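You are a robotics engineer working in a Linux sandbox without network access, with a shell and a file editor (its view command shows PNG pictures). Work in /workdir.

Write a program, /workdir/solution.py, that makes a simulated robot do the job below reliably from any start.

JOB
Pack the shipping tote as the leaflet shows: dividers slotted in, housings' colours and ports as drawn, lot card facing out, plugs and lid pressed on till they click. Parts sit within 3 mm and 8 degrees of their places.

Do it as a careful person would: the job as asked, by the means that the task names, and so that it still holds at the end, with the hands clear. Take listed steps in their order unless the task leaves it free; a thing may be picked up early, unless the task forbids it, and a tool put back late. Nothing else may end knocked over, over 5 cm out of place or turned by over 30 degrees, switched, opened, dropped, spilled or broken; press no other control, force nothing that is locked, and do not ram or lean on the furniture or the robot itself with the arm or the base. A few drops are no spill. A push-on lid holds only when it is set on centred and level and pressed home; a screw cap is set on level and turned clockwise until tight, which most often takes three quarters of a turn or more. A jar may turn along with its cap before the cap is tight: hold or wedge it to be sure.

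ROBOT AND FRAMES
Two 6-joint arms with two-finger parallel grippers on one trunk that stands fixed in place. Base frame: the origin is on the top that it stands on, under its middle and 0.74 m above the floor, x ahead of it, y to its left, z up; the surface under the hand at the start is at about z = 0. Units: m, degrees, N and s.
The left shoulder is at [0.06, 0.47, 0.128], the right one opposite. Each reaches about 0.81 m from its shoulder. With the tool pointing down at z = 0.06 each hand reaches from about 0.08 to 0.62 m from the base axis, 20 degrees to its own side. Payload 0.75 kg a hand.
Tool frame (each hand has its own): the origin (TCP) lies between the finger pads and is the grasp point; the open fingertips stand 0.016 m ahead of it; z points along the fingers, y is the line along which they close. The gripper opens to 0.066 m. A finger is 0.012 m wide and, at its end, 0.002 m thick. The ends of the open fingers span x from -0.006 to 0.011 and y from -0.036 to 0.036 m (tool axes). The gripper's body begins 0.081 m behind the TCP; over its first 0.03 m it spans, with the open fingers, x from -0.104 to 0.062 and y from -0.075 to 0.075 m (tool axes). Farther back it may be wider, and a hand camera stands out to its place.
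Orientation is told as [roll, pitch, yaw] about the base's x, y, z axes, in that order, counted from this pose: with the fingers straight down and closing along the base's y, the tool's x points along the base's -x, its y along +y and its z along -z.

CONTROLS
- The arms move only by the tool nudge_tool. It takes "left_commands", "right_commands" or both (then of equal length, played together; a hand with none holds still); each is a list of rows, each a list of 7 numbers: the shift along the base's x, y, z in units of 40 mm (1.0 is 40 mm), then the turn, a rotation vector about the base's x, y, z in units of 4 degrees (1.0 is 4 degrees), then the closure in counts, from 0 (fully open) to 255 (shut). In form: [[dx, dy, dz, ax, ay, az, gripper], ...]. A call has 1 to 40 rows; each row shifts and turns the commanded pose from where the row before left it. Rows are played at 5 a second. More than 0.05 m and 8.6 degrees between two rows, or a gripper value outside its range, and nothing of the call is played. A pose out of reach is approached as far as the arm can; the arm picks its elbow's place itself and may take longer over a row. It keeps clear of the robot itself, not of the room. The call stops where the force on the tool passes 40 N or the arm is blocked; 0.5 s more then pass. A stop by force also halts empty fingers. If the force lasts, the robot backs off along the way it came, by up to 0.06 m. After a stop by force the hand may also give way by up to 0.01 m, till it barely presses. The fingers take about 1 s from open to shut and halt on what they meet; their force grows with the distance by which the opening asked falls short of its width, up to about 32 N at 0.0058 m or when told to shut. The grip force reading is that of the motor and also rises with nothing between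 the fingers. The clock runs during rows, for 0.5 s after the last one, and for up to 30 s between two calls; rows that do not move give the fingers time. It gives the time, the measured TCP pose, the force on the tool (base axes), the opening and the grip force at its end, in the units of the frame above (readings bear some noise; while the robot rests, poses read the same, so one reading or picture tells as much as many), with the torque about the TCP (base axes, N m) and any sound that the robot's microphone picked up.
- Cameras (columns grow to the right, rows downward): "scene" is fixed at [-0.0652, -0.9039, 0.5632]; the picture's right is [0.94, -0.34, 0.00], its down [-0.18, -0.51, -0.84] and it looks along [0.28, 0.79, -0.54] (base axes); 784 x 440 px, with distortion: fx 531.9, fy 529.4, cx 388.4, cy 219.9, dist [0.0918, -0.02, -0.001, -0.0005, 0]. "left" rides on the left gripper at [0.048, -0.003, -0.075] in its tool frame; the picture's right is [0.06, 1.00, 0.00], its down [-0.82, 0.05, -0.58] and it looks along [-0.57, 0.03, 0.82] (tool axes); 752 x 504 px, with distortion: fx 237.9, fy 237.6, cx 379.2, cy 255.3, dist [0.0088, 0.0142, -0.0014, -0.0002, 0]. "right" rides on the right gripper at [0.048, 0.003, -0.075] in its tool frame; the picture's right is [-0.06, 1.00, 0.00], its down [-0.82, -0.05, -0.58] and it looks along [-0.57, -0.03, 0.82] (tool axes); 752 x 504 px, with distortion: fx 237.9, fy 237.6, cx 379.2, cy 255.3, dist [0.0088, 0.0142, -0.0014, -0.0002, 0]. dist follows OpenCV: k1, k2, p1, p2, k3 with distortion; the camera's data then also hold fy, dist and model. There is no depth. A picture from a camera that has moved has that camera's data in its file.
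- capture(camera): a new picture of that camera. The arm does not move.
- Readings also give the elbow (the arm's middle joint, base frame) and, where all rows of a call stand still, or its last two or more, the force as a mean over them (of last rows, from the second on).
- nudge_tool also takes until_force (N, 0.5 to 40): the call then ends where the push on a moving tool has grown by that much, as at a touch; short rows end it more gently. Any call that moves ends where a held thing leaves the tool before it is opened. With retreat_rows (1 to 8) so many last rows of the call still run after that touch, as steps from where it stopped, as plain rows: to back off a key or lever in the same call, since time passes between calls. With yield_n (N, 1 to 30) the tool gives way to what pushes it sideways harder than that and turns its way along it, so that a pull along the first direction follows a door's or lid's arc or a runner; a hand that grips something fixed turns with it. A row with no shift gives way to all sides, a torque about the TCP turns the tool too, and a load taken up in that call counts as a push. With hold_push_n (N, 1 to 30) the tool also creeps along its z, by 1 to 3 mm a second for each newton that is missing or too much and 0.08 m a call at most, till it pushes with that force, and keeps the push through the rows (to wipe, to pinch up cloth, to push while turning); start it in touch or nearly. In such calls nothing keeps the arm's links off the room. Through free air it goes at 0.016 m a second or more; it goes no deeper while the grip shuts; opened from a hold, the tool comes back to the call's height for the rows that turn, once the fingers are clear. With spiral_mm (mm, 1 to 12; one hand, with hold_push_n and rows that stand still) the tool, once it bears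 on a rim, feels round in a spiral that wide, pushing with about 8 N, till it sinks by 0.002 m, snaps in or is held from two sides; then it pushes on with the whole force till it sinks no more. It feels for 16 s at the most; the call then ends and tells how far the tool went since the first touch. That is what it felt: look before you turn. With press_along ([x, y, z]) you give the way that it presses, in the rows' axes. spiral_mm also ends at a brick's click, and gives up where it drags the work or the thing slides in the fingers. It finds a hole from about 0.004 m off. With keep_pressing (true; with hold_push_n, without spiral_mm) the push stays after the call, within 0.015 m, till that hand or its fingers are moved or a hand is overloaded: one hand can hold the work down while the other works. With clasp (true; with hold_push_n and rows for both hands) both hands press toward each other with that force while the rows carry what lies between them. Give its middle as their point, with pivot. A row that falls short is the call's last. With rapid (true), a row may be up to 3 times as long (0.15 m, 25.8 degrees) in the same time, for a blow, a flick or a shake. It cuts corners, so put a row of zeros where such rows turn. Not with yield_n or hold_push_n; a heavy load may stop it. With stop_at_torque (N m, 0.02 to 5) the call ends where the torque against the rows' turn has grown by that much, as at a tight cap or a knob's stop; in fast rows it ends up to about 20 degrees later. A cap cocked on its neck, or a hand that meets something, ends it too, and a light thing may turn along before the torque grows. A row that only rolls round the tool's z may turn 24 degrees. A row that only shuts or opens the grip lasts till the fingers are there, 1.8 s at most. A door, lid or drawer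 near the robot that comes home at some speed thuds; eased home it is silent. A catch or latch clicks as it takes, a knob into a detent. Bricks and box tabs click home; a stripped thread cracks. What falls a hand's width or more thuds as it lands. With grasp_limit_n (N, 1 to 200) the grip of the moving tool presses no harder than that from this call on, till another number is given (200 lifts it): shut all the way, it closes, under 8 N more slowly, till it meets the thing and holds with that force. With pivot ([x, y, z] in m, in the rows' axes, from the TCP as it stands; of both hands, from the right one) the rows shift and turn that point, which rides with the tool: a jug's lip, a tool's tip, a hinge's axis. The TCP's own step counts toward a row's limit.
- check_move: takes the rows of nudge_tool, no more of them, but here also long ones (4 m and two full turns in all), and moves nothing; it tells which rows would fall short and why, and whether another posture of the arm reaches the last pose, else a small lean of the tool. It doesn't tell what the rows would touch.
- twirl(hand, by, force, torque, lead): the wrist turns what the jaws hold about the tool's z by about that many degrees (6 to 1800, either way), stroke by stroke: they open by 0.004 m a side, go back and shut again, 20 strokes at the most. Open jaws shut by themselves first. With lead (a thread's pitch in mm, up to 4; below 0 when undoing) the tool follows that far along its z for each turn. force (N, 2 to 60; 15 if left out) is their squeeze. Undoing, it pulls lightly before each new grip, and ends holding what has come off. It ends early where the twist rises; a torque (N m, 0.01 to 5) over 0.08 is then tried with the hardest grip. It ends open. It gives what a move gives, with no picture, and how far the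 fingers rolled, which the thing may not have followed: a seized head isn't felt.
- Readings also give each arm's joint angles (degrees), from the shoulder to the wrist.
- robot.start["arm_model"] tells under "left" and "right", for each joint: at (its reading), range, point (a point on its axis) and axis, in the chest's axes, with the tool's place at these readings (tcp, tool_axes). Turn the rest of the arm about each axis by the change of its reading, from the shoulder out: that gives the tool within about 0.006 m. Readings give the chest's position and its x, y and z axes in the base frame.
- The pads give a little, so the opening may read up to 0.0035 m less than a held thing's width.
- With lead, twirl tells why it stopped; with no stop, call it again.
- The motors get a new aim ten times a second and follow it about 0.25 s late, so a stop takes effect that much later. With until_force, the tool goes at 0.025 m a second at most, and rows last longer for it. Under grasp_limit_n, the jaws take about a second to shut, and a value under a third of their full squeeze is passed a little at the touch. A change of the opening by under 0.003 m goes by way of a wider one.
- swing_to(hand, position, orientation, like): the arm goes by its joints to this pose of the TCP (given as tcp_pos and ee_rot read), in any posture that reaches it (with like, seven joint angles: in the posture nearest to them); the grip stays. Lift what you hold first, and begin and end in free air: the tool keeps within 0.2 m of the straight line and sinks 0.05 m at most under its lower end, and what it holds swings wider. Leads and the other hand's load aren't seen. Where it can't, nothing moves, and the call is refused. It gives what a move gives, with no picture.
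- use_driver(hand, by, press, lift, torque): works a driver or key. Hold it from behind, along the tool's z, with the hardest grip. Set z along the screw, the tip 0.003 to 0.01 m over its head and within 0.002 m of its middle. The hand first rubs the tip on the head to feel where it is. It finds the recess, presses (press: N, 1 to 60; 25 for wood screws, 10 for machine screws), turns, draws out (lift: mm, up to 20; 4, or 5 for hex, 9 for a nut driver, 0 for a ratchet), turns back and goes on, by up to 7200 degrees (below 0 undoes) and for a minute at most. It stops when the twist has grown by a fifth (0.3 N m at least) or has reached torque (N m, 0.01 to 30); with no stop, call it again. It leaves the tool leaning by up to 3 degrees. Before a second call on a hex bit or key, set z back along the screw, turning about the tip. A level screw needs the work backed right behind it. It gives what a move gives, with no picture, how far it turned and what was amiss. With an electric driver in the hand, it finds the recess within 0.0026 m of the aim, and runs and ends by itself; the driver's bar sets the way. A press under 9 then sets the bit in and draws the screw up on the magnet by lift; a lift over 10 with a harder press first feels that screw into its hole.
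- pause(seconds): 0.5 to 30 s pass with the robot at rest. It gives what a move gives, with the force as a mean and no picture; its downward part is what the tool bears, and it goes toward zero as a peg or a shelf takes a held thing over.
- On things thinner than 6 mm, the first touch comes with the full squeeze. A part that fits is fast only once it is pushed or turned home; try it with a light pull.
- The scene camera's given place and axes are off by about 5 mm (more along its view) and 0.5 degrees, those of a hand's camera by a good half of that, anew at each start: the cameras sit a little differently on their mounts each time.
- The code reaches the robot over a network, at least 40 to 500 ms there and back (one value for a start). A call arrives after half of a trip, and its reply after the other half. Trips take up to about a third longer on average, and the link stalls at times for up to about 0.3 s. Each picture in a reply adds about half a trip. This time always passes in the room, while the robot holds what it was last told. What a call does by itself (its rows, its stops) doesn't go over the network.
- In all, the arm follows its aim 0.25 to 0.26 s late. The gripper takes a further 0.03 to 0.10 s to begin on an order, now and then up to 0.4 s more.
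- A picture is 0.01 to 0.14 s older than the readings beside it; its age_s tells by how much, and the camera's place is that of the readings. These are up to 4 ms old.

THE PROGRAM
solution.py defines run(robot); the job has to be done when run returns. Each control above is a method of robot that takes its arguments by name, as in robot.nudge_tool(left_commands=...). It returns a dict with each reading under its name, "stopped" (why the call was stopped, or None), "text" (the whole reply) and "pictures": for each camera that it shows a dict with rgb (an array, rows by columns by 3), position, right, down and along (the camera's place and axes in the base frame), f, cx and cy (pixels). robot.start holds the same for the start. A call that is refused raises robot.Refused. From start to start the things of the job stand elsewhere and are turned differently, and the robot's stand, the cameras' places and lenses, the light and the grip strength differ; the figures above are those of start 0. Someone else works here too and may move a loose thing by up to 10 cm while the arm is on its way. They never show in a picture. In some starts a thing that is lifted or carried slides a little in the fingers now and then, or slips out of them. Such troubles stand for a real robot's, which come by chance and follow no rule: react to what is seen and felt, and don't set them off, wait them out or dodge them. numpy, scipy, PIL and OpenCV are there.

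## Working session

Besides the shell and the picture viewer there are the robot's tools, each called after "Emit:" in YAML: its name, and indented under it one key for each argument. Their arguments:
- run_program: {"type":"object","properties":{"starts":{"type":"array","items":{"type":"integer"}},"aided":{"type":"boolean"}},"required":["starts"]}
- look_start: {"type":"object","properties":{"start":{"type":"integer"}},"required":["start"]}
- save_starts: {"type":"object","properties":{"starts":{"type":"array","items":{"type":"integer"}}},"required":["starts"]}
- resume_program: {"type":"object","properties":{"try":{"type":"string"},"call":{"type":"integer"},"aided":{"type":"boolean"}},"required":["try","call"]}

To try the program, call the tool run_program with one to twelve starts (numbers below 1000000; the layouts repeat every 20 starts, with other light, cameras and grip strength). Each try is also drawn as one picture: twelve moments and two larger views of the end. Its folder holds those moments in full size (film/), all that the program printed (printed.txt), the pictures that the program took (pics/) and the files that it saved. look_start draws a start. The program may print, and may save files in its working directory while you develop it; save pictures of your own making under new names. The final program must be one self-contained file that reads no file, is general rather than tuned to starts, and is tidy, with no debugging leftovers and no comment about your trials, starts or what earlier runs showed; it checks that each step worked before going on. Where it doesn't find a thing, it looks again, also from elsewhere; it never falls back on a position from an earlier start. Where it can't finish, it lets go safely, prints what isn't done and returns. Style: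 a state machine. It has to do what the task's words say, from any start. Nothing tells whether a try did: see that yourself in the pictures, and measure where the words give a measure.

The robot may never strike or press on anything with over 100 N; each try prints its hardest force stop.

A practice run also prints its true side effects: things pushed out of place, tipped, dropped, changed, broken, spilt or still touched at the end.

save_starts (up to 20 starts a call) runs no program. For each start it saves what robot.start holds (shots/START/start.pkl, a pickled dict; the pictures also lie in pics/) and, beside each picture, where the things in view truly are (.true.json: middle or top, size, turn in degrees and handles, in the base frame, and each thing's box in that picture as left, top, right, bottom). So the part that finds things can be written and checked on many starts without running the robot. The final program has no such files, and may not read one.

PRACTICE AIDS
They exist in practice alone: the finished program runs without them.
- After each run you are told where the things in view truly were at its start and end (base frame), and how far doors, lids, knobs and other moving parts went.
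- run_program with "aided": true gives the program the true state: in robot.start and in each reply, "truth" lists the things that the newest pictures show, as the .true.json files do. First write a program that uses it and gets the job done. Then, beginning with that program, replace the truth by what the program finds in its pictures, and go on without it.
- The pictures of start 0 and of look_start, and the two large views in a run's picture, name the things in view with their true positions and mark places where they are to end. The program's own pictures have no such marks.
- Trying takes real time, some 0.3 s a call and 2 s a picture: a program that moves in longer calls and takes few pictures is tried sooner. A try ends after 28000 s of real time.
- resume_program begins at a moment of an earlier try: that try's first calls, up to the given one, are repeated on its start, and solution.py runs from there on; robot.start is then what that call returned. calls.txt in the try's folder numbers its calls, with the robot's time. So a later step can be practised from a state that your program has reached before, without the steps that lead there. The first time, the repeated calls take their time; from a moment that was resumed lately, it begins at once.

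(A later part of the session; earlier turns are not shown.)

View /workdir/v/m.png

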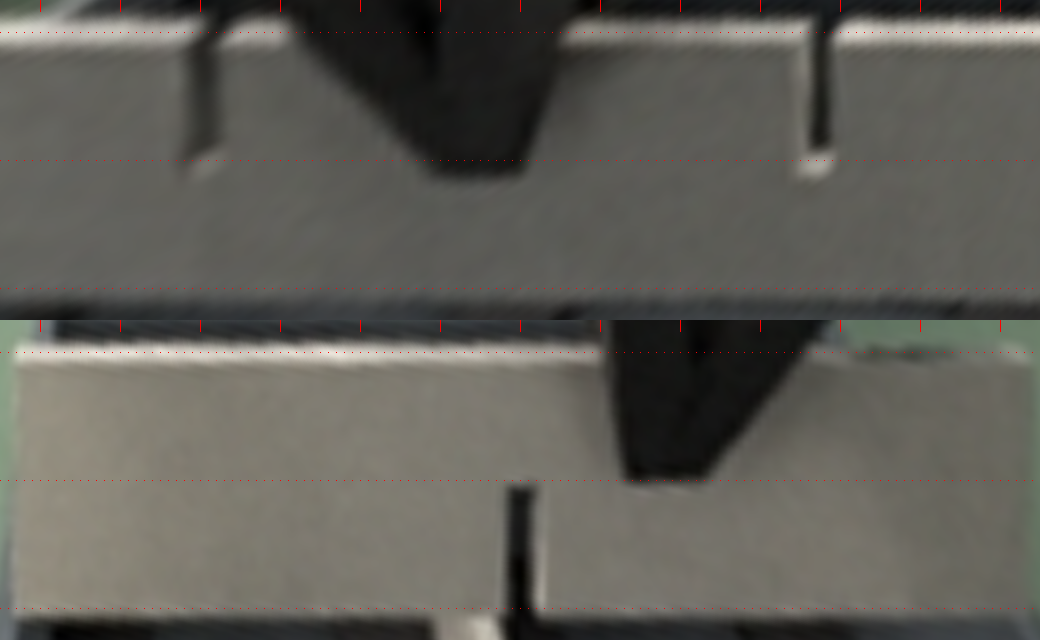

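```bash
cd /workdir && python3 - <<'E'
from ed import *
cut('20','def plate(','def housing(','''def plate(name, size, mark, tops, sides, depth=7, colour=WHITE, twins=2):
    """It is held at some places of its top edge, the first by choice, or across its height."""
    long, thick, high = size
    body = Block((-long / 2, long / 2), (-thick / 2, thick / 2), (0, high))
    grips = [Grip(shift(x * MM, 0, (high - 6) * MM), thick * MM, depth * MM, 2 * (abs(x) > tops[0]))
             for x in tops]
    grips += [Grip(shift(x * MM, 0, high / 2 * MM) @ turn_x(90 * DEG), high * MM,
                   (thick / 2 - 1) * MM, abs(x) / 40) for side in sides for x in (side, -side)]
    return Shape(name, colour, body, body.edges(colour), [body], grips, twins,
                 (np.eye(4), turn_x(90 * DEG)), mark)


def notches(places, z):
    dark = np.vstack([patch((x - 1, x + 1), (-1.5, -1.5), z) for x in places])
    return Mark(np.array([0, -1.0, 0]), dark, dark * (1, 1, -1) + 0.032 * UP)


''')
cut('20','LONG_DIVIDER = ','PURPLE_HOUSING = ','''LONG_DIVIDER = plate("long divider", (222, 3, 32), notches((-38, 38), (19, 29)),
                     (0, -60, 60), (24, 55, 80))
SHORT_DIVIDER = plate("short divider", (126, 3, 32), notches([0], (3, 13)), (19, -19), (15, 45))
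GREEN_BAND = Mark(np.array([0, -1.0, 0]), patch((-24, 24), (-1, -1), (33, 37)),
                  patch((-27, 27), (-1, -1), (16, 28)))
CARD = plate("lot card", (60, 2, 40), GREEN_BAND, (0, -17, 17), [18], 3.5, WHITE | GREEN, 1)
''')
sub('20','np.array([3.8, 0, 16])','np.array([3.2, 0, 16])','(-1 - 0.37 * back, 4','(-2.5 - 0.35 * back, 4')
cut('60','def faced(','def guesses(','''def contrast(view, thing):
    """How plainly a thing shows its mark; None if that cannot be told from here."""
    shape = thing.shape
    if shape.mark is None or shape.twins > 1 and abs(thing.pose[2, 2]) > 0.9:
        return None
    contrasts = [view.contrast(shape.mark, pose) for pose in shape.alike(thing.pose)]
    return max((c for c in contrasts if c is not None), default=None)


def faced(views, thing):
    """A box turned so that its mark is where the pictures show it, and nowhere else."""
    if thing.shape.mark is None or thing.shape.twins > 1 and thing.upright:
        return thing
    middle = thing.shape.body.middle
    options = [Thing(thing.shape, thing.pose @ shift(*middle) @ turn @ shift(*-middle))
               for turn in (np.eye(4), turn_x(np.pi), turn_z(np.pi), turn_y(np.pi))]
    options = options[:4 // thing.shape.twins]
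    seen = [[c for view in views if (c := contrast(view, option)) is not None]
            for option in options]
    scores = [sum(c - 0.1 for c in some) + option.upright * 1e-3
              for some, option in zip(seen, options)]
    plainest = max(chain(*seen), default=0.1)
    unsure = plainest < 0.13 and (plainest > 0.08 or thing.shape.twins > 1)
    return replace(options[np.argmax(scores)], unsure=unsure)


''')
sub('60','thing = faced(view, Thing(guess.shape, fit.pose))','thing = faced([view], Thing(guess.shape, fit.pose))',
'''        if thing.shape.mark is not None:
            score += 0.3 * (view.contrast(thing.shape.mark, thing.pose) or 0)
''','''        score += 0.3 * (contrast(view, thing) or 0)
''','shape.mark is not None and shape is not CARD else','shape.colour & (PURPLE | ORANGE) else')
cut('60','    thing = Thing(shape, poses[scores.max(1)','def wood_in','''    return faced([view for view, _ in sightings],
                 Thing(shape, poses[scores.max(1).argmax()] @ centred))


''')
sub('70','faced(view, thing)','faced([view], thing)')
cut('70','        other = self.other(arm)\n        half','    def track_tote','''        held = [hand.held.within(hand.tool) for hand in self.arms if hand.held and loads]
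        return self.other(arm).solids + [solid for thing in held for solid in thing.solids]

''')
sub('50','''    @property
    def lost_load''','''    @property
    def solids(self):
        tool = self.tool
        return [(tool, solid) for solid in HAND_SOLIDS + finger_solids(self.opening)]

    @property
    def lost_load''')
sub('20','''HAND_SOLIDS = [''','''def finger_solids(opening):
    """Steps that enclose both fingers, in tool axes."""
    half = opening / 2 / MM
    return [Block((-3 - 0.35 * back, 9 + 0.2 * back), (-wide, wide), (16 - back, 16 - front))
            for front, back in ((0, 10), (10, 22), (22, 40), (40, 97))
            for wide in [half + min(2 + 0.44 * back, 26)]]


HAND_SOLIDS = [''')
sub('80','''    """One pick and place: the arm, the tool's pose on the part, and the part's two poses."""''',
'''    """One pick and place: the arm, the tool's pose on the part, and the part's two poses.

    It ends in the tote if it is final, in the other hand if it has a taker, else on the table.
    """''','''    final: bool = True
''','''    final: bool = True
    taker: "Leg" = None
''')
cut('80','    spins = [0] if','def cheapest','''    for grip, spin, tilt in product(shape.grips, (0, np.pi), np.arange(-180, 180, pace) * DEG):
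        if not (spin and shape.twins > 1 and grip.frame[2, 2] > 0.9):
            yield grip, (grip.frame @ turn_z(spin) @ turn_y(tilt) @ DOWNWARD
                         @ shift(*grip.depth * UP - FINGERTIP))


def apart(one, other):
    """Whether two hands can hold a part in these ways at the same time."""
    between = inverse(one.grasp) @ other.grasp
    if not -0.51 < between[2, 2] < 0.51:
        return False
    for pose, a, b in ((between, one, other), (inverse(between), other, one)):
        body, fingers = apply(pose, HAND_POINTS), apply(pose, finger_points(b.grip.width + 0.016))
        solids = [(np.eye(4), solid) for solid in HAND_SOLIDS + finger_solids(a.grip.width)]
        if clearance(fingers, solids) < 5 * MM or clearance(body, solids) < 0.02:
            return False
    return True


''')
cut('80','    def plan(self',None,'''    def meeting(self, giver, taker):
        """The giver's leg to where both hands hold the part at ease; None if there is none."""
        a, b = giver.grasp, taker.grasp
        up = -unit(a[:3, 2] + b[:3, 2])
        left = unit(b[:3, 2] - a[:3, 2]) * np.sign(giver.arm.shoulder[1])
        held = frame([np.cross(left, up), left, up]) @ shift(*-(a[:3, 3] + b[:3, 3]) / 2)
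        height = 0.075 - Thing(giver.shape, held).corners[:, 2].min()
        legs, tote = [], Thing(TOTE, self.scene.tote)
        for x, y in product((0.17, 0.27), (-0.12, 0.0, 0.12)):
            near = nearby(self.scene.obstacles(), np.array([x, y, height]), 0.22)
            for yaw in (0, 25 * DEG, -25 * DEG):
                part = Thing(giver.shape, standing(x, y, yaw, height) @ held)
                if clearance(apply(part.pose, part.shape.body.skeleton()), near) > 0.015:
                    cost = sum(leg.cost + self.effort(leg.arm, part.pose @ leg.grasp, 0.03, near)
                               for leg in (giver, taker))
                    cost += 2 * (tote.distance((x, y, 0)) < 0.03)
                    legs.append(replace(giver, cost=cost, target=part.pose, final=False,
                                        taker=taker))
        return cheapest(leg for leg in legs if leg.cost < np.inf)

    def pass_on(self, part, picks, target):
        """A leg that gives a part to the other hand, to be packed or given back in a new grasp."""
        def variants(legs):
            return [replace(leg, grasp=turn @ leg.grasp)
                    for leg in legs for turn in part.shape.alike(np.eye(4))]

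        def pairs(givers, takers):
            return ((a, b) for a, b in sorted(product(givers, takers),
                                              key=lambda pair: pair[0].cost + pair[1].cost)
                    if a.arm is not b.arm and apart(a, b))

        def meetings(givers, takers):
            return filter(None, (self.meeting(*pair) for pair in islice(pairs(givers, takers), 40)))

        finishes = variants(self.picks(Thing(part.shape, target)))
        leg = cheapest(islice(meetings(picks, finishes), 8))
        if leg:
            return leg
        helpers = variants(Leg(arm, part.shape, grip, grasp, 100 * grip.width, part.pose)
                           for arm in self.scene.arms for grip, grasp in grasps(part.shape, 45))
        return next((leg for giver, helper in pairs(picks, helpers)
                     if any(meetings([helper], finishes))
                     and (leg := self.meeting(giver, helper))), None)

    def put_aside(self, part, hold):
        """A leg that lays a held part on the table, turned as it is."""
        places = islice(self.free_places(part), 20)
        turn = frame(hold.arm.held.within(hold.arm.tool).pose[:3, :3])
        legs = (self.onto(part, [hold], raised(part.shape.resting(place @ turn_z(yaw), turn), drop))
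                for drop, place, yaw in product((0, 0.02), places, np.arange(4) * 90 * DEG))
        return next((replace(leg, final=False) for leg in legs if leg), None)

    def plan(self, part, picks, target):
        """The next leg of a part's way to its place; None if there is none."""
        direct = self.onto(part, picks, target)
        if direct and direct.cost < AWKWARD or not picks:
            return direct
        if part.shape.axle is None:
            return direct or self.pass_on(part, picks, target)
        relay = self.relay(part, picks, target)
        if relay and not (direct and part.upright and direct.cost < relay.cost + 3):
            return relay
        return direct or self.roll(part, picks)
''')
sub('88','''        contrast = part.shape.mark and view.contrast(part.shape.mark, fit.pose)
        if fit.good() and (contrast is None or contrast > 0.08):
''','''        shown = contrast(view, Thing(part.shape, fit.pose))
        if fit.good() and (shown is None or shown > (0.08 if part.shape.twins == 1 else -0.08)):
''',
'''    def observe(self''','''    def hand_over(self, leg):
        """Holds a part out, and has the other hand take it."""
        giver, taker, grasp = leg.arm, leg.taker.arm, leg.taker.grasp

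        def goal(back):
            return giver.tool @ giver.held.pose @ grasp @ shift(z=-back)

        if not self.planner.travel(giver, leg.target @ leg.grasp):
            raise Trouble("there is no way to the other hand")
        self.measure_held(giver, giver, self.scene.look(giver))
        if not self.planner.travel(taker, goal(0.06), alone=False):
            raise Trouble("the other hand cannot get at the part")
        giver.held.doubt = giver.held.doubt + spread(2, 0.7)
        taker.asked_opening = leg.taker.grip.width + 0.016
        for back in (0.03, 0.0):
            if not self.measure_held(giver, taker, self.scene.look(taker)):
                giver.grip(0)
            taker.move(goal(back), 0.04)
            taker.settle(goal(back), across=1.2 * MM, height=1.2 * MM, tries=4)
        if not self.take(taker, giver.held.within(giver.tool), leg.taker.grip):
            taker.move(goal(0.06))
            raise Trouble("the other hand did not get hold of the part")
        giver.held = None
        giver.grip(giver.opening + 0.016)
        giver.move(giver.tool @ shift(z=-0.06))

    def observe(self''')
sub('90','''    CARRY = auto()
''','''    CARRY = auto()
    HAND_OVER = auto()
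''',
'''    def pick(self):
        self.attempts += 1
        if self.handler.pick(self.part, self.leg):
            return State.INSERT if self.leg.final else State.SET_DOWN
        self.planner.withdraw(self.leg.arm)
''','''    def onward(self):
        if self.leg.final:
            return State.INSERT
        return State.HAND_OVER if self.leg.taker else State.SET_DOWN

    def pick(self):
        self.attempts += 1
        if self.handler.pick(self.part, self.leg):
            return self.onward()
        self.planner.withdraw(self.leg.arm)
        if not self.part.upright:
            self.surveyor.examine(self.part.shape, self.part.middle, 0.06)
''')
cut('90','    def carry(self','    def insert(self','''    def hold(self):
        """A leg that begins with the grasp in which the part is held now."""
        leg = self.leg if self.leg.arm.held else self.leg.taker
        return replace(leg, grasp=inverse(leg.arm.held.pose), cost=0.0, final=True, taker=None)

    def carry(self):
        """Plans anew for a part that is in the hand."""
        leg = (self.planner.plan(self.part, [self.hold()], self.scene.tote @ self.place.pose)
               or self.planner.put_aside(self.part, self.hold()))
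        if leg is None:
            return State.LEAVE
        self.leg = leg
        return self.onward()

    def hand_over(self):
        self.handler.hand_over(self.leg)
        return State.CARRY

''')
sub('90','''                off = difference(thing.pose, place.pose)
                if length(off[:3]) < 2.8 * MM and length(off[3:]) < 6 * DEG:
''','''                off = thing.corners - Thing(place.shape, place.pose).corners
                if length(off.mean(0)) < 2.7 * MM and length(off).max() < 4 * MM:
''',
'''        for thing in dropped:
            before = len(self.scene.loose)
            self.surveyor.look_at(thing.middle, distance=0.27)
            if len(self.scene.loose) <= before:
                self.surveyor.examine_tote(thing.shape)
''','''        for thing in dropped:
            if not self.surveyor.examine(thing.shape, thing.middle, 0.13):
                self.surveyor.examine_tote(thing.shape)
''',
'''        for arm in self.scene.arms:
            self.planner.withdraw(arm)
            self.planner.park(arm)
''','''        for arm in self.scene.arms:
            leg = arm.held and self.planner.put_aside(self.part, self.hold())
            if leg:
                self.handler.set_down(leg)
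            self.planner.withdraw(arm)
            self.planner.park(arm)
''')
sub('88','''        if feel and not entered():
            arm.press(place.push, spiral_mm=3)
        if entered():
            arm.press(3 if home() else place.push, height())
''','''        if entered():
            arm.press(3 if home() else place.push, height())
        if feel and not home():
            arm.press(place.push, height(), spiral_mm=3)
''')
E
cat > dev/drop.py <<'E'
import random as _rnd
DROP=dict(left=0)
def _arm_drop(s,r,part,leg):
    R=G.setdefault('rng',_rnd.Random(int(abs(G['r'].start['pictures']['left']['f']*1e4))))
    p=G['p']
    if r and p.place not in G.setdefault('dropped',set()) and any(k in part.shape.name for k in WHICH):
        G['dropped'].add(p.place)
        if R.random()<PROB: G['drop']=(leg.arm,R.uniform(*SPAN))
hook(Handler,'pick',_arm_drop)
_pl=Arm._play
def _play2(s,aims,**k):
    d=G.get('drop')
    if d and d[0] is s and s.held and len(aims)>3:
        G['drop']=None;n=max(int(len(aims)*d[1]),1);h=s.held
        _pl(s,aims[:n]);s.held=None;s.asked_opening=min(h.width+0.006,WIDEST)
        _pl(s,(list(aims)+[aims[-1]]*3)[n:n+3]);s.held=h;log('NOTE drop %.1f'%d[1]);s.asked_opening=0
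        return _pl(s,[s.aim]*2)
    return _pl(s,aims,**k)
Arm._play=_play2
E
cat > dev/c1.py <<'E'
WHICH=('divider','card');PROB=1;SPAN=(0.1,0.75);Packer.PATIENCE=6
STEPS=STEPS[:2]+STEPS[5:6]
E
python3 - <<'E'
import sys;sys.path.insert(0,'/workdir')
from ed import *
sub('/workdir/dev/x4.py',"'' if l.final else 'RELAY')","'' if l.final else 'RELAY','PASS' if l.taker else '')\nhook(Packer,'carry',lambda p,r:log('NOTE carry',r.name,p.leg.arm.name[0],'%.1f'%p.leg.cost))")
sub('/workdir/ev',"' RELAY'*('RELAY' in l)","' PASS' if 'PASS' in l else ' RELAY'*('RELAY' in l)")
E
python3 build.py dev/wrap.py dev/x4.py dev/drop.py dev/c1.py; python3 - <<'E'
import sys,time;sys.path.insert(0,'/workdir/dev')
from rp import *
for run,n in (('016_start2',50),('016_start0',50),('016_start1',50)):
  m=load();m.KEEP=lambda n:False
  p=replay(m,run,n)
  for sh,pl in ((m.LONG_DIVIDER,m.STEPS[0][0]),(m.SHORT_DIVIDER,m.STEPS[1][0]),(m.CARD,m.STEPS[2][0])):
    for yaw,f in ((0,1),(2.5,-1)):
        t=m.Thing(sh,sh.resting(m.standing(.37,.24,yaw),m.turn_x(f*np.pi/2)));t0=time.time()
        pk=p.planner.picks(t,5);t1=time.time();l=p.planner.plan(t,pk,p.scene.tote@pl.pose);o=[]
        while l and l.taker and len(o)<4:
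            o.append('%s%.0f c%.1f %s'%(l.arm.name[0],l.grip.width*1e3,l.cost,(l.target[:3,3]*1e3).round()));l=p.planner.plan(t,[m.replace(l.taker,cost=0)],p.scene.tote@pl.pose)
        print(sh.name[:5],len(pk),'%.1f %.1f'%(t1-t0,time.time()-t1),o,l and (l.arm.name,round(l.cost,1)))
E
```

```text
long  204 0.4 0.6 ['l32 c8.3 [182. 135.  90.]'] ('right', np.float64(0.9))
long  90 0.3 0.7 ['l32 c8.7 [ 299. -113.   96.]'] ('right', np.float64(0.9))
short 142 0.2 0.6 ['l32 c9.5 [173. 133.  98.]'] ('right', np.float64(2.4))
short 68 0.2 0.6 ['l32 c8.8 [ 167. -106.  105.]'] ('right', np.float64(2.4))
lot c 36 0.1 0.6 ['l40 c9.7 [ 275. -103.   78.]'] ('right', np.float64(0.7))
lot c 18 0.1 0.7 ['l40 c9.7 [ 177. -104.   78.]'] ('right', np.float64(0.7))
long  212 0.4 0.8 ['l32 c7.9 [ 297. -119.   76.]'] ('right', np.float64(0.0))
long  82 0.2 0.8 ['l32 c7.9 [ 297. -119.   76.]'] ('right', np.float64(0.0))
short 144 0.2 0.7 ['l32 c7.6 [ 263. -108.   91.]'] ('right', np.float64(0.9))
short 60 0.2 0.7 ['l32 c7.6 [ 263. -108.   91.]'] ('right', np.float64(0.9))
lot c 36 0.1 0.7 ['l40 c9.5 [ 177. -104.   78.]'] ('right', np.float64(0.5))
lot c 16 0.1 0.7 ['l40 c9.5 [ 275. -103.   78.]'] ('right', np.float64(0.5))
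long  164 0.3 0.8 ['l32 c8.2 [ 282. -105.   90.]'] ('right', np.float64(0.7))
long  80 0.3 0.8 ['l32 c8.3 [203.  -5. 103.]'] ('right', np.float64(0.6))
short 118 0.2 0.9 ['l32 c7.1 [ 263. -108.   91.]'] ('right', np.float64(0.4))
short 56 0.2 0.9 ['l32 c7.1 [ 263. -108.   91.]'] ('right', np.float64(0.4))
lot c 30 0.1 0.7 ['l40 c16.0 [ 248. -107.   94.]'] ('right', np.float64(8.0))
lot c 14 0.1 0.6 ['l40 c16.2 [ 194. -116.   93.]'] ('right', np.float64(8.0))
```

Emit:
run_program:
  starts: [0,1,2,3,4,6]
  aided: true

```text
start 0: the program ran to its end; ended at 204 s after 127 calls; force stops 0; side effects: none; picture: runs/018_start0/film.png
truly, at the start (base frame, m): shipping tote middle [0.234, 0.033, 0.025], turned -97.0 degrees; long divider middle [0.235, 0.339, 0.021], turned -86.0 degrees; short divider middle [0.201, 0.336, 0.021], turned -86.0 degrees; short divider middle [0.167, 0.334, 0.021], turned -86.0 degrees; lot card middle [0.133, 0.331, 0.025], turned -86.0 degrees; valve housing middle [0.399, 0.082, 0.011], turned 151.0 degrees; valve housing middle [0.183, -0.396, 0.011], turned -156.0 degrees; valve housing middle [0.362, -0.169, 0.011], turned -44.0 degrees; valve housing middle [0.218, -0.501, 0.011], turned 100.0 degrees; valve housing middle [0.386, -0.016, 0.011], turned -40.0 degrees; valve housing middle [0.241, -0.197, 0.011], turned -161.0 degrees; port plug middle [0.09, -0.103, 0.011], turned -152.0 degrees; port plug middle [0.297, -0.277, 0.011], turned -121.0 degrees; port plug middle [0.401, -0.343, 0.011], turned 80.0 degrees; port plug middle [0.42, -0.124, 0.011], turned 31.0 degrees; port plug middle [0.42, -0.451, 0.011], turned 146.0 degrees
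truly, at the end (base frame, m): shipping tote middle [0.234, 0.034, 0.025], turned -97.0 degrees; long divider middle [0.242, 0.033, 0.025], turned -97.0 degrees; short divider middle [0.199, 0.336, 0.021], turned -86.0 degrees; short divider middle [0.223, 0.179, 0.002], turned -9.0 degrees; lot card middle [0.131, 0.331, 0.025], turned -86.0 degrees; valve housing middle [0.399, 0.082, 0.011], turned 151.0 degrees; valve housing middle [0.183, -0.396, 0.011], turned -156.0 degrees; valve housing middle [0.362, -0.169, 0.011], turned -44.0 degrees; valve housing middle [0.218, -0.501, 0.011], turned 100.0 degrees; valve housing middle [0.386, -0.016, 0.011], turned -40.0 degrees; valve housing middle [0.241, -0.197, 0.011], turned -161.0 degrees; port plug middle [0.09, -0.103, 0.011], turned -152.0 degrees; port plug middle [0.297, -0.277, 0.011], turned -121.0 degrees; port plug middle [0.401, -0.343, 0.011], turned 80.0 degrees; port plug middle [0.42, -0.124, 0.011], turned 31.0 degrees; port plug middle [0.42, -0.451, 0.011], turned 146.0 degrees
CRASH

start 1: the program ran to its end; ended at 120 s after 68 calls; force stops 0; side effects: none; picture: runs/018_start1/film.png
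truly, at the start (base frame, m): shipping tote middle [0.285, 0.075, 0.025], turned 120.0 degrees; long divider middle [0.239, 0.353, 0.021], turned -58.0 degrees; short divider middle [0.21, 0.335, 0.021], turned -58.0 degrees; short divider middle [0.181, 0.317, 0.021], turned -58.0 degrees; lot card middle [0.152, 0.3, 0.025], turned -58.0 degrees; valve housing middle [0.147, -0.336, 0.011], turned -109.0 degrees; valve housing middle [0.258, -0.46, 0.011], turned -168.0 degrees; valve housing middle [0.332, -0.288, 0.011], turned -168.0 degrees; valve housing middle [0.54, -0.326, 0.011], turned 138.0 degrees; valve housing middle [0.079, -0.143, 0.011], turned 71.0 degrees; valve housing middle [0.1, -0.055, 0.011], turned 137.0 degrees; port plug middle [0.31, -0.181, 0.011], turned 31.0 degrees; port plug middle [0.243, -0.103, 0.011], turned 13.0 degrees; port plug middle [0.417, -0.152, 0.011], turned 85.0 degrees; port plug middle [0.294, -0.131, 0.011], turned -138.0 degrees; port plug middle [0.142, -0.252, 0.011], turned 169.0 degrees
truly, at the end (base frame, m): shipping tote middle [0.285, 0.075, 0.025], turned 120.0 degrees; long divider middle [0.293, 0.323, 0.002], turned -66.0 degrees; short divider middle [0.21, 0.335, 0.021], turned -58.0 degrees; short divider middle [0.181, 0.317, 0.021], turned -58.0 degrees; lot card middle [0.152, 0.3, 0.025], turned -58.0 degrees; valve housing middle [0.258, -0.46, 0.011], turned -168.0 degrees; valve housing middle [0.332, -0.288, 0.011], turned -168.0 degrees; valve housing middle [0.54, -0.326, 0.011], turned 138.0 degrees; valve housing middle [0.079, -0.143, 0.011], turned 71.0 degrees; valve housing middle [0.1, -0.055, 0.011], turned 137.0 degrees; port plug middle [0.31, -0.181, 0.011], turned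 31.0 degrees; port plug middle [0.243, -0.103, 0.011], turned 13.0 degrees; port plug middle [0.417, -0.152, 0.011], turned 85.0 degrees; port plug middle [0.294, -0.131, 0.011], turned -138.0 degrees; port plug middle [0.142, -0.252, 0.011], turned 169.0 degrees; port plug middle [0.27, -0.169, 0.011], turned -115.0 degrees
CRASH

start 2: the program ran to its end; ended at 272 s after 190 calls; force stops 0; side effects: none; picture: runs/018_start2/film.png
truly, at the start (base frame, m): shipping tote middle [0.341, 0.058, 0.025], turned -84.0 degrees; long divider middle [0.365, 0.378, 0.021], turned -83.0 degrees; short divider middle [0.332, 0.374, 0.021], turned -83.0 degrees; short divider middle [0.298, 0.37, 0.021], turned -83.0 degrees; lot card middle [0.264, 0.366, 0.025], turned -83.0 degrees; valve housing middle [0.366, -0.139, 0.011], turned 147.0 degrees; valve housing middle [0.494, -0.281, 0.011], turned -122.0 degrees; valve housing middle [0.475, -0.018, 0.011], turned 53.0 degrees; valve housing middle [0.383, -0.501, 0.011], turned -82.0 degrees; valve housing middle [0.253, -0.245, 0.011], turned -49.0 degrees; valve housing middle [0.417, -0.284, 0.011], turned -175.0 degrees; port plug middle [0.354, -0.259, 0.011], turned 77.0 degrees; port plug middle [0.199, -0.059, 0.011], turned -173.0 degrees; port plug middle [0.544, -0.358, 0.011], turned 132.0 degrees; port plug middle [0.315, -0.204, 0.011], turned -28.0 degrees; port plug middle [0.295, -0.136, 0.011], turned -32.0 degrees
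truly, at the end (base frame, m): shipping tote middle [0.34, 0.057, 0.025], turned -84.0 degrees; long divider middle [0.349, 0.058, 0.025], turned -84.0 degrees; short divider middle [0.488, 0.125, 0.002], turned 55.0 degrees; short divider middle [0.345, 0.095, 0.025], turned 6.0 degrees; lot card middle [0.263, 0.366, 0.025], turned -83.0 degrees; valve housing middle [0.366, -0.139, 0.011], turned 147.0 degrees; valve housing middle [0.494, -0.281, 0.011], turned -122.0 degrees; valve housing middle [0.475, -0.018, 0.011], turned 53.0 degrees; valve housing middle [0.383, -0.501, 0.011], turned -82.0 degrees; valve housing middle [0.253, -0.245, 0.011], turned -49.0 degrees; valve housing middle [0.417, -0.284, 0.011], turned -175.0 degrees; port plug middle [0.354, -0.259, 0.011], turned 77.0 degrees; port plug middle [0.199, -0.059, 0.011], turned -173.0 degrees; port plug middle [0.544, -0.358, 0.011], turned 132.0 degrees; port plug middle [0.315, -0.204, 0.011], turned -28.0 degrees; port plug middle [0.295, -0.136, 0.011], turned -32.0 degrees
CRASH

start 3: the program ran to its end; ended at 80 s after 52 calls; force stops 0; side effects: none; picture: runs/018_start3/film.png
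truly, at the start (base frame, m): shipping tote middle [0.31, 0.083, 0.025], turned -89.0 degrees; long divider middle [0.279, 0.337, 0.021], turned -115.0 degrees; short divider middle [0.249, 0.352, 0.021], turned -115.0 degrees; short divider middle [0.218, 0.366, 0.021], turned -115.0 degrees; lot card middle [0.187, 0.381, 0.025], turned -115.0 degrees; valve housing middle [0.113, -0.035, 0.011], turned 127.0 degrees; valve housing middle [0.496, -0.469, 0.011], turned 58.0 degrees; valve housing middle [0.346, -0.152, 0.011], turned 9.0 degrees; valve housing middle [0.156, -0.343, 0.011], turned 141.0 degrees; valve housing middle [0.454, 0.01, 0.011], turned -103.0 degrees; valve housing middle [0.154, -0.137, 0.011], turned 91.0 degrees; port plug middle [0.297, -0.241, 0.011], turned 78.0 degrees; port plug middle [0.486, -0.178, 0.011], turned 64.0 degrees; port plug middle [0.378, -0.212, 0.011], turned 129.0 degrees; port plug middle [0.326, -0.077, 0.011], turned -138.0 degrees; port plug middle [0.381, -0.299, 0.011], turned -93.0 degrees
truly, at the end (base frame, m): shipping tote middle [0.31, 0.083, 0.025], turned -89.0 degrees; long divider middle [0.279, 0.337, 0.021], turned -115.0 degrees; short divider middle [0.249, 0.352, 0.021], turned -115.0 degrees; valve housing middle [0.113, -0.035, 0.011], turned 127.0 degrees; valve housing middle [0.496, -0.469, 0.011], turned 58.0 degrees; valve housing middle [0.346, -0.152, 0.011], turned 9.0 degrees; valve housing middle [0.156, -0.343, 0.011], turned 141.0 degrees; valve housing middle [0.454, 0.01, 0.011], turned -103.0 degrees; valve housing middle [0.154, -0.137, 0.011], turned 91.0 degrees; port plug middle [0.297, -0.241, 0.011], turned 78.0 degrees; port plug middle [0.486, -0.178, 0.011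], turned 64.0 degrees; port plug middle [0.378, -0.212, 0.011], turned 129.0 degrees; port plug middle [0.326, -0.077, 0.011], turned -138.0 degrees; port plug middle [0.381, -0.299, 0.011], turned -93.0 degrees; port plug middle [0.251, -0.38, 0.011], turned 44.0 degrees; tote lid middle [0.451, 0.456, 0.014], turned 70.0 degrees
CRASH

start 4: the program ran to its end; ended at 317 s after 177 calls; force stops 0; side effects: none; picture: runs/018_start4/film.png
truly, at the start (base frame, m): shipping tote middle [0.316, 0.008, 0.025], turned 77.0 degrees; long divider middle [0.31, 0.307, 0.021], turned -104.0 degrees; short divider middle [0.277, 0.316, 0.021], turned -104.0 degrees; short divider middle [0.244, 0.324, 0.021], turned -104.0 degrees; lot card middle [0.211, 0.333, 0.025], turned -104.0 degrees; valve housing middle [0.284, -0.229, 0.011], turned -70.0 degrees; valve housing middle [0.029, -0.319, 0.011], turned 176.0 degrees; valve housing middle [0.346, -0.214, 0.011], turned 104.0 degrees; valve housing middle [0.329, -0.331, 0.011], turned -10.0 degrees; valve housing middle [0.1, -0.163, 0.011], turned -155.0 degrees; valve housing middle [0.54, -0.484, 0.011], turned -105.0 degrees; port plug middle [0.179, -0.219, 0.011], turned 175.0 degrees; port plug middle [0.162, -0.07, 0.011], turned -32.0 degrees; port plug middle [0.396, -0.321, 0.011], turned 37.0 degrees; port plug middle [0.465, -0.461, 0.011], turned -122.0 degrees; port plug middle [0.104, -0.027, 0.011], turned 20.0 degrees
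truly, at the end (base frame, m): shipping tote middle [0.315, 0.01, 0.025], turned 77.0 degrees; long divider middle [0.307, 0.011, 0.025], turned -103.0 degrees; short divider middle [0.316, 0.048, 0.025], turned -13.0 degrees; short divider middle [0.31, 0.178, 0.002], turned -44.0 degrees; lot card middle [0.207, 0.334, 0.025], turned -105.0 degrees; valve housing middle [0.284, -0.229, 0.011], turned -70.0 degrees; valve housing middle [0.029, -0.319, 0.011], turned 176.0 degrees; valve housing middle [0.346, -0.214, 0.011], turned 104.0 degrees; valve housing middle [0.329, -0.331, 0.011], turned -10.0 degrees; valve housing middle [0.1, -0.163, 0.011], turned -155.0 degrees; valve housing middle [0.54, -0.484, 0.011], turned -105.0 degrees; port plug middle [0.179, -0.219, 0.011], turned 175.0 degrees; port plug middle [0.162, -0.07, 0.011], turned -32.0 degrees; port plug middle [0.396, -0.321, 0.011], turned 37.0 degrees; port plug middle [0.465, -0.461, 0.011], turned -122.0 degrees; port plug middle [0.104, -0.027, 0.011], turned 20.0 degrees
CRASH

start 6: the program ran to its end; ended at 123 s after 80 calls; force stops 0; side effects: none; picture: runs/018_start6/film.png
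truly, at the start (base frame, m): shipping tote middle [0.268, 0.027, 0.025], turned -102.0 degrees; long divider middle [0.217, 0.311, 0.021], turned -76.0 degrees; short divider middle [0.184, 0.303, 0.021], turned -76.0 degrees; short divider middle [0.151, 0.294, 0.021], turned -76.0 degrees; lot card middle [0.118, 0.286, 0.025], turned -76.0 degrees; valve housing middle [0.417, -0.008, 0.011], turned 47.0 degrees; valve housing middle [0.265, -0.252, 0.011], turned -11.0 degrees; valve housing middle [0.323, -0.181, 0.011], turned 48.0 degrees; valve housing middle [0.242, -0.32, 0.011], turned -82.0 degrees; valve housing middle [0.099, -0.096, 0.011], turned 60.0 degrees; valve housing middle [0.078, -0.184, 0.011], turned -138.0 degrees; port plug middle [0.292, -0.541, 0.011], turned -174.0 degrees; port plug middle [0.422, -0.186, 0.011], turned 43.0 degrees; port plug middle [0.519, -0.313, 0.011], turned -13.0 degrees; port plug middle [0.15, -0.14, 0.011], turned 2.0 degrees; port plug middle [0.323, -0.351, 0.011], turned -30.0 degrees
truly, at the end (base frame, m): shipping tote middle [0.217, 0.019, 0.025], turned -103.0 degrees; long divider middle [0.24, 0.263, 0.031], turned -80.0 degrees; short divider middle [0.182, 0.302, 0.021], turned -76.0 degrees; short divider middle [0.149, 0.294, 0.021], turned -76.0 degrees; lot card middle [0.114, 0.285, 0.025], turned -76.0 degrees; valve housing middle [0.417, -0.008, 0.011], turned 47.0 degrees; valve housing middle [0.265, -0.252, 0.011], turned -11.0 degrees; valve housing middle [0.323, -0.181, 0.011], turned 48.0 degrees; valve housing middle [0.242, -0.32, 0.011], turned -82.0 degrees; valve housing middle [0.099, -0.096, 0.011], turned 60.0 degrees; valve housing middle [0.078, -0.184, 0.011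], turned -138.0 degrees; port plug middle [0.292, -0.541, 0.011], turned -174.0 degrees; port plug middle [0.422, -0.186, 0.011], turned 43.0 degrees; port plug middle [0.519, -0.313, 0.011], turned -13.0 degrees; port plug middle [0.15, -0.14, 0.011], turned 2.0 degrees; port plug middle [0.323, -0.351, 0.011], turned -30.0 degrees
CRASH
```

```bash
cd /workdir && ./ev $(cd runs; ls -d 018_*)
```

```text
== 018_start0

50 t=86 longL c0.2 l0: <62 drop 0.2> [63 insert: the long divider slipped out of the fing] EX73+ longL 
106 t=170 shorL c0.0 l0: <118 drop 0.5> [119 insert: the short divider slipped out of the fin] 127 Traceback (most recent call last):
 TypeError: can't multiply sequence by non-int of type 'numpy.bool'
 [127 CRASH TypeError("can't multiply sequence by non-]
== 018_start1

50 t=90 longL c0.0 l0: <59 drop 0.2> [60 insert: the long divider slipped out of the fing] 68 Traceback (most recent call last):
 TypeError: can't multiply sequence by non-int of type 'numpy.bool'
 [68 CRASH TypeError("can't multiply sequence by non-]
== 018_start2

50 t=77 longL c0.0 l0: <59 drop 0.2> [60 insert: the long divider slipped out of the fing] EX70+ longL 
102 t=152 shorL c0.1 l0: <113 drop 0.5> [114 insert: the short divider slipped out of the fin] EX122+ 
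122 t=183 shorL c0.0 l0: s148 S ok 
168 t=239 shorL c0.1 l0: <181 drop 0.6> [182 insert: the short divider slipped out of the fin] 190 Traceback (most recent call last):
 TypeError: can't multiply sequence by non-int of type 'numpy.bool'
 [190 CRASH TypeError("can't multiply sequence by non-]
== 018_start3
 52 Traceback (most recent call last):
 TypeError: can't multiply sequence by non-int of type 'numpy.bool'
 [52 CRASH TypeError("can't multiply sequence by non-]
== 018_start4

56 t=108 longL c0.1 l0: <67 drop 0.2> [68 insert: the long divider slipped out of the fing] EX78+ longL 
110 t=198 shorL c0.1 l0: <122 drop 0.5> [123 insert: the short divider slipped out of the fin] EX131+ shorL 177 Traceback (most recent call last):
 TypeError: can't multiply sequence by non-int of type 'numpy.bool'
 [177 CRASH TypeError("can't multiply sequence by non-]
== 018_start6

50 t=77 longL c0.0 l0: <63 drop 0.2> [64 insert: the long divider slipped out of the fing] 80 Traceback (most recent call last):
 TypeError: can't multiply sequence by non-int of type 'numpy.bool'
 [80 CRASH TypeError("can't multiply sequence by non-]
```

```bash
cd /workdir && rm -f v/m.png; sed -i "s/'unsure'\*t.unsure/'unsure'*bool(t.unsure)/" dev/x4.py; cat >> dev/rp.py <<'E'
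def loadrun(run,new=False):
    "the run's own program, or the present source with the run's dev part"
    s=open(f'/workdir/runs/{run}/solution.py').read().replace("'unsure'*t.unsure","'unsure'*bool(t.unsure)")
    if new: s=open('/workdir/dev/core.py').read()+s[s.index('import pickle as _pk'):]
    open('/tmp/sol_%s.py'%run,'w').write(s);return load('/tmp/sol_%s.py'%run)
E
python3 - <<'E'
import sys,time;sys.path.insert(0,'/workdir/dev')
from rp import *
ims=[];lab=[]
for s in (0,1,2,4,6):
    run='018_start%d'%s;m=loadrun(run);m.KEEP=lambda n:False;P=m.posed;L=recs(run)
    def posed(sh,si,so):
        t0=time.time();r=P(sh,si,so);n=m.G['r'].n
        print(s,n,len(si),'%.1fs'%(time.time()-t0),r and (m.desc(r),int(np.degrees(np.arccos(r.pose[2,2]))),r.unsure),'##',truth(L,n,sh.name,ymax=1))
        ims.append(zoom(m,si[0][0],[r],300,30) if r else cv2.resize(show(m,si[0][0]),(300,200)));lab.append('%d %d'%(s,n));return r
    m.posed=posed;o=io.StringIO();replay(m,run,out=o);print('   ',o.getvalue().split('\n')[-2][:120])
mont(ims,5,'v/m.png',labels=lab)
E
```

```text
0 73 3 1.6s ('long(259,289,16 y-86)', 3, True) ## long [256 287  16] y-86 t0 z[ 0 32]
0 127 3 1.4s ('shor(224,180,3 y171 FALLEN)', 93, np.False_) ## short [199 336  21] y-86 t0 z[ 5 37] | short [223 179   2] y-9 t90 z[0 3]
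    127 CHOOSE t=204 shor(201,337,21 y94) [-38.   0.] left cost 0.0 lean 0  
1 68 3 1.4s ('long(287,323,2 y-65 FALLEN)', 85, np.False_) ## long [293 323   2] y-66 t90 z[0 3]
     68 CHOOSE t=119 long(287,323,2 y-65 FALLEN) [0. 0.] left cost 8.1 lean 46 RELAY PASS
2 70 3 1.5s ('long(391,324,17 y-82)', 2, True) ## long [389 327  16] y-83 t0 z[ 0 32]
2 122 3 1.2s ('shor(347,217,18 y149)', 0, False) ## short [330 374  21] y-83 t0 z[ 5 37] | short [345 219  16] y-31 t0 z[ 0 32]
2 190 3 1.1s ('shor(489,122,4 y-123 FALLEN)', 91, np.False_) ## short [488 125   2] y55 t90 z[0 3] | short [345  95  25] y6 t0 z[ 9 41]
    190 CHOOSE t=271 shor(489,122,4 y-123 FALLEN) [38.  0.] left cost 7.2 lean 44 RELAY PASS
4 78 3 1.3s ('long(319,226,18 y-103)', 1, True) ## long [328 262  16] y-104 t0 z[ 0 32]
4 131 3 1.2s ('shor(282,208,-1 y133 FALLEN)', 89, True) ## short [274 317  21] y-105 t0 z[ 5 37] | short [310 178   2] y-44 t90 z[0 3]
    177    remember lot (206,338,24 y74 FALLEN) 
6 80 3 1.5s ('long(251,258,-1 y-82 FALLEN)', 89, np.False_) ## long [240 263  31] y-80 t8 z[ 0 62]
     80 PRINT No long divider can be brought to its place.
```

View /workdir/v/m.png

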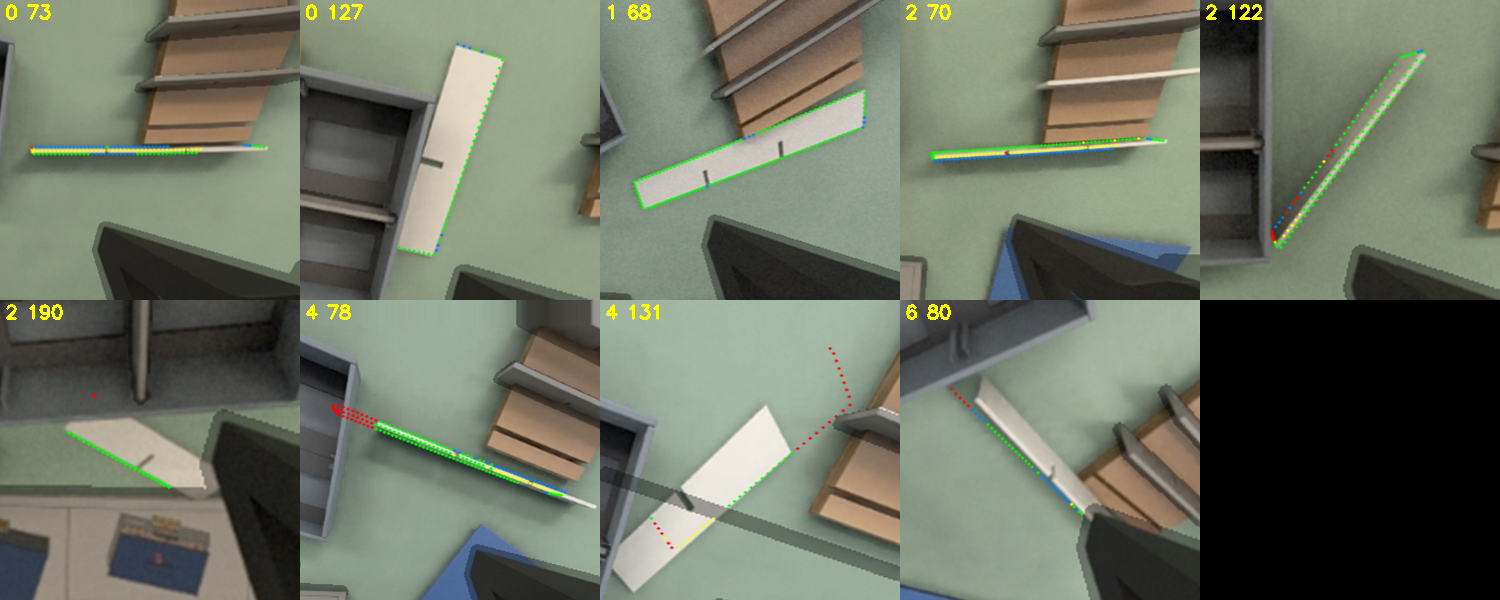

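```bash
cd /workdir && rm -f v/m.png; python3 - <<'E'
import sys,time;sys.path.insert(0,'/workdir/dev')
from rp import *
ims=[];lab=[]
for s,N in ((4,78),(6,80)):
    run='018_start%d'%s;m=loadrun(run);m.KEEP=lambda n:False;P=m.posed;L=recs(run)
    def posed(sh,si,so):
        r=P(sh,si,so);n=m.G['r'].n
        for v,px in si:
            im=show(m,v,[r]);im[px[::2,1],px[::2,0]]=(255,0,255);ims.append(im[:330,120:620])
        return r
    m.posed=posed;o=io.StringIO();replay(m,run,N,out=o)
mont(ims,3,'v/m.png')
E
./lg 018_start6 64 80
```

```text
 64 PRINT insert: the long divider slipped out of the fingers
 66 tote left FAIL 0.16 78
 66 tote left FAIL 0.16 76
 66 tote left 1.00 352 [ 18.1 -48.2 -0.2 -0. 0. -1. ]
 68 tote left 0.98 289 [ 0.5 -0.4 0.1 -0. -0.1 0. ]
 70 tote left 0.97 147 [-0.2 0.6 0.2 0.1 0. 0.1]
 72 tote left 0.94 291 [ 1.2 0.8 1.1 0.1 -0.1 -0. ]
 74 tote left 0.97 225 [ 0.9 1.3 0.6 0.2 -0. 0. ]
 76 tote left 1.00 222 [ 0.1 0. 0.1 -0. 0. 0. ]
 78 tote left 1.00 82 [-0.4 -0.8 -0.3 -0.1 0.1 0. ]
 80 tote left 0.97 453 [ 0.1 0. 0.1 0.1 0. -0.1]
 80 Traceback (most recent call last):
 80 PRINT CRASH TypeError("can't multiply sequence by non-int of type 'numpy.bool'")
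 80 cpu 10
```

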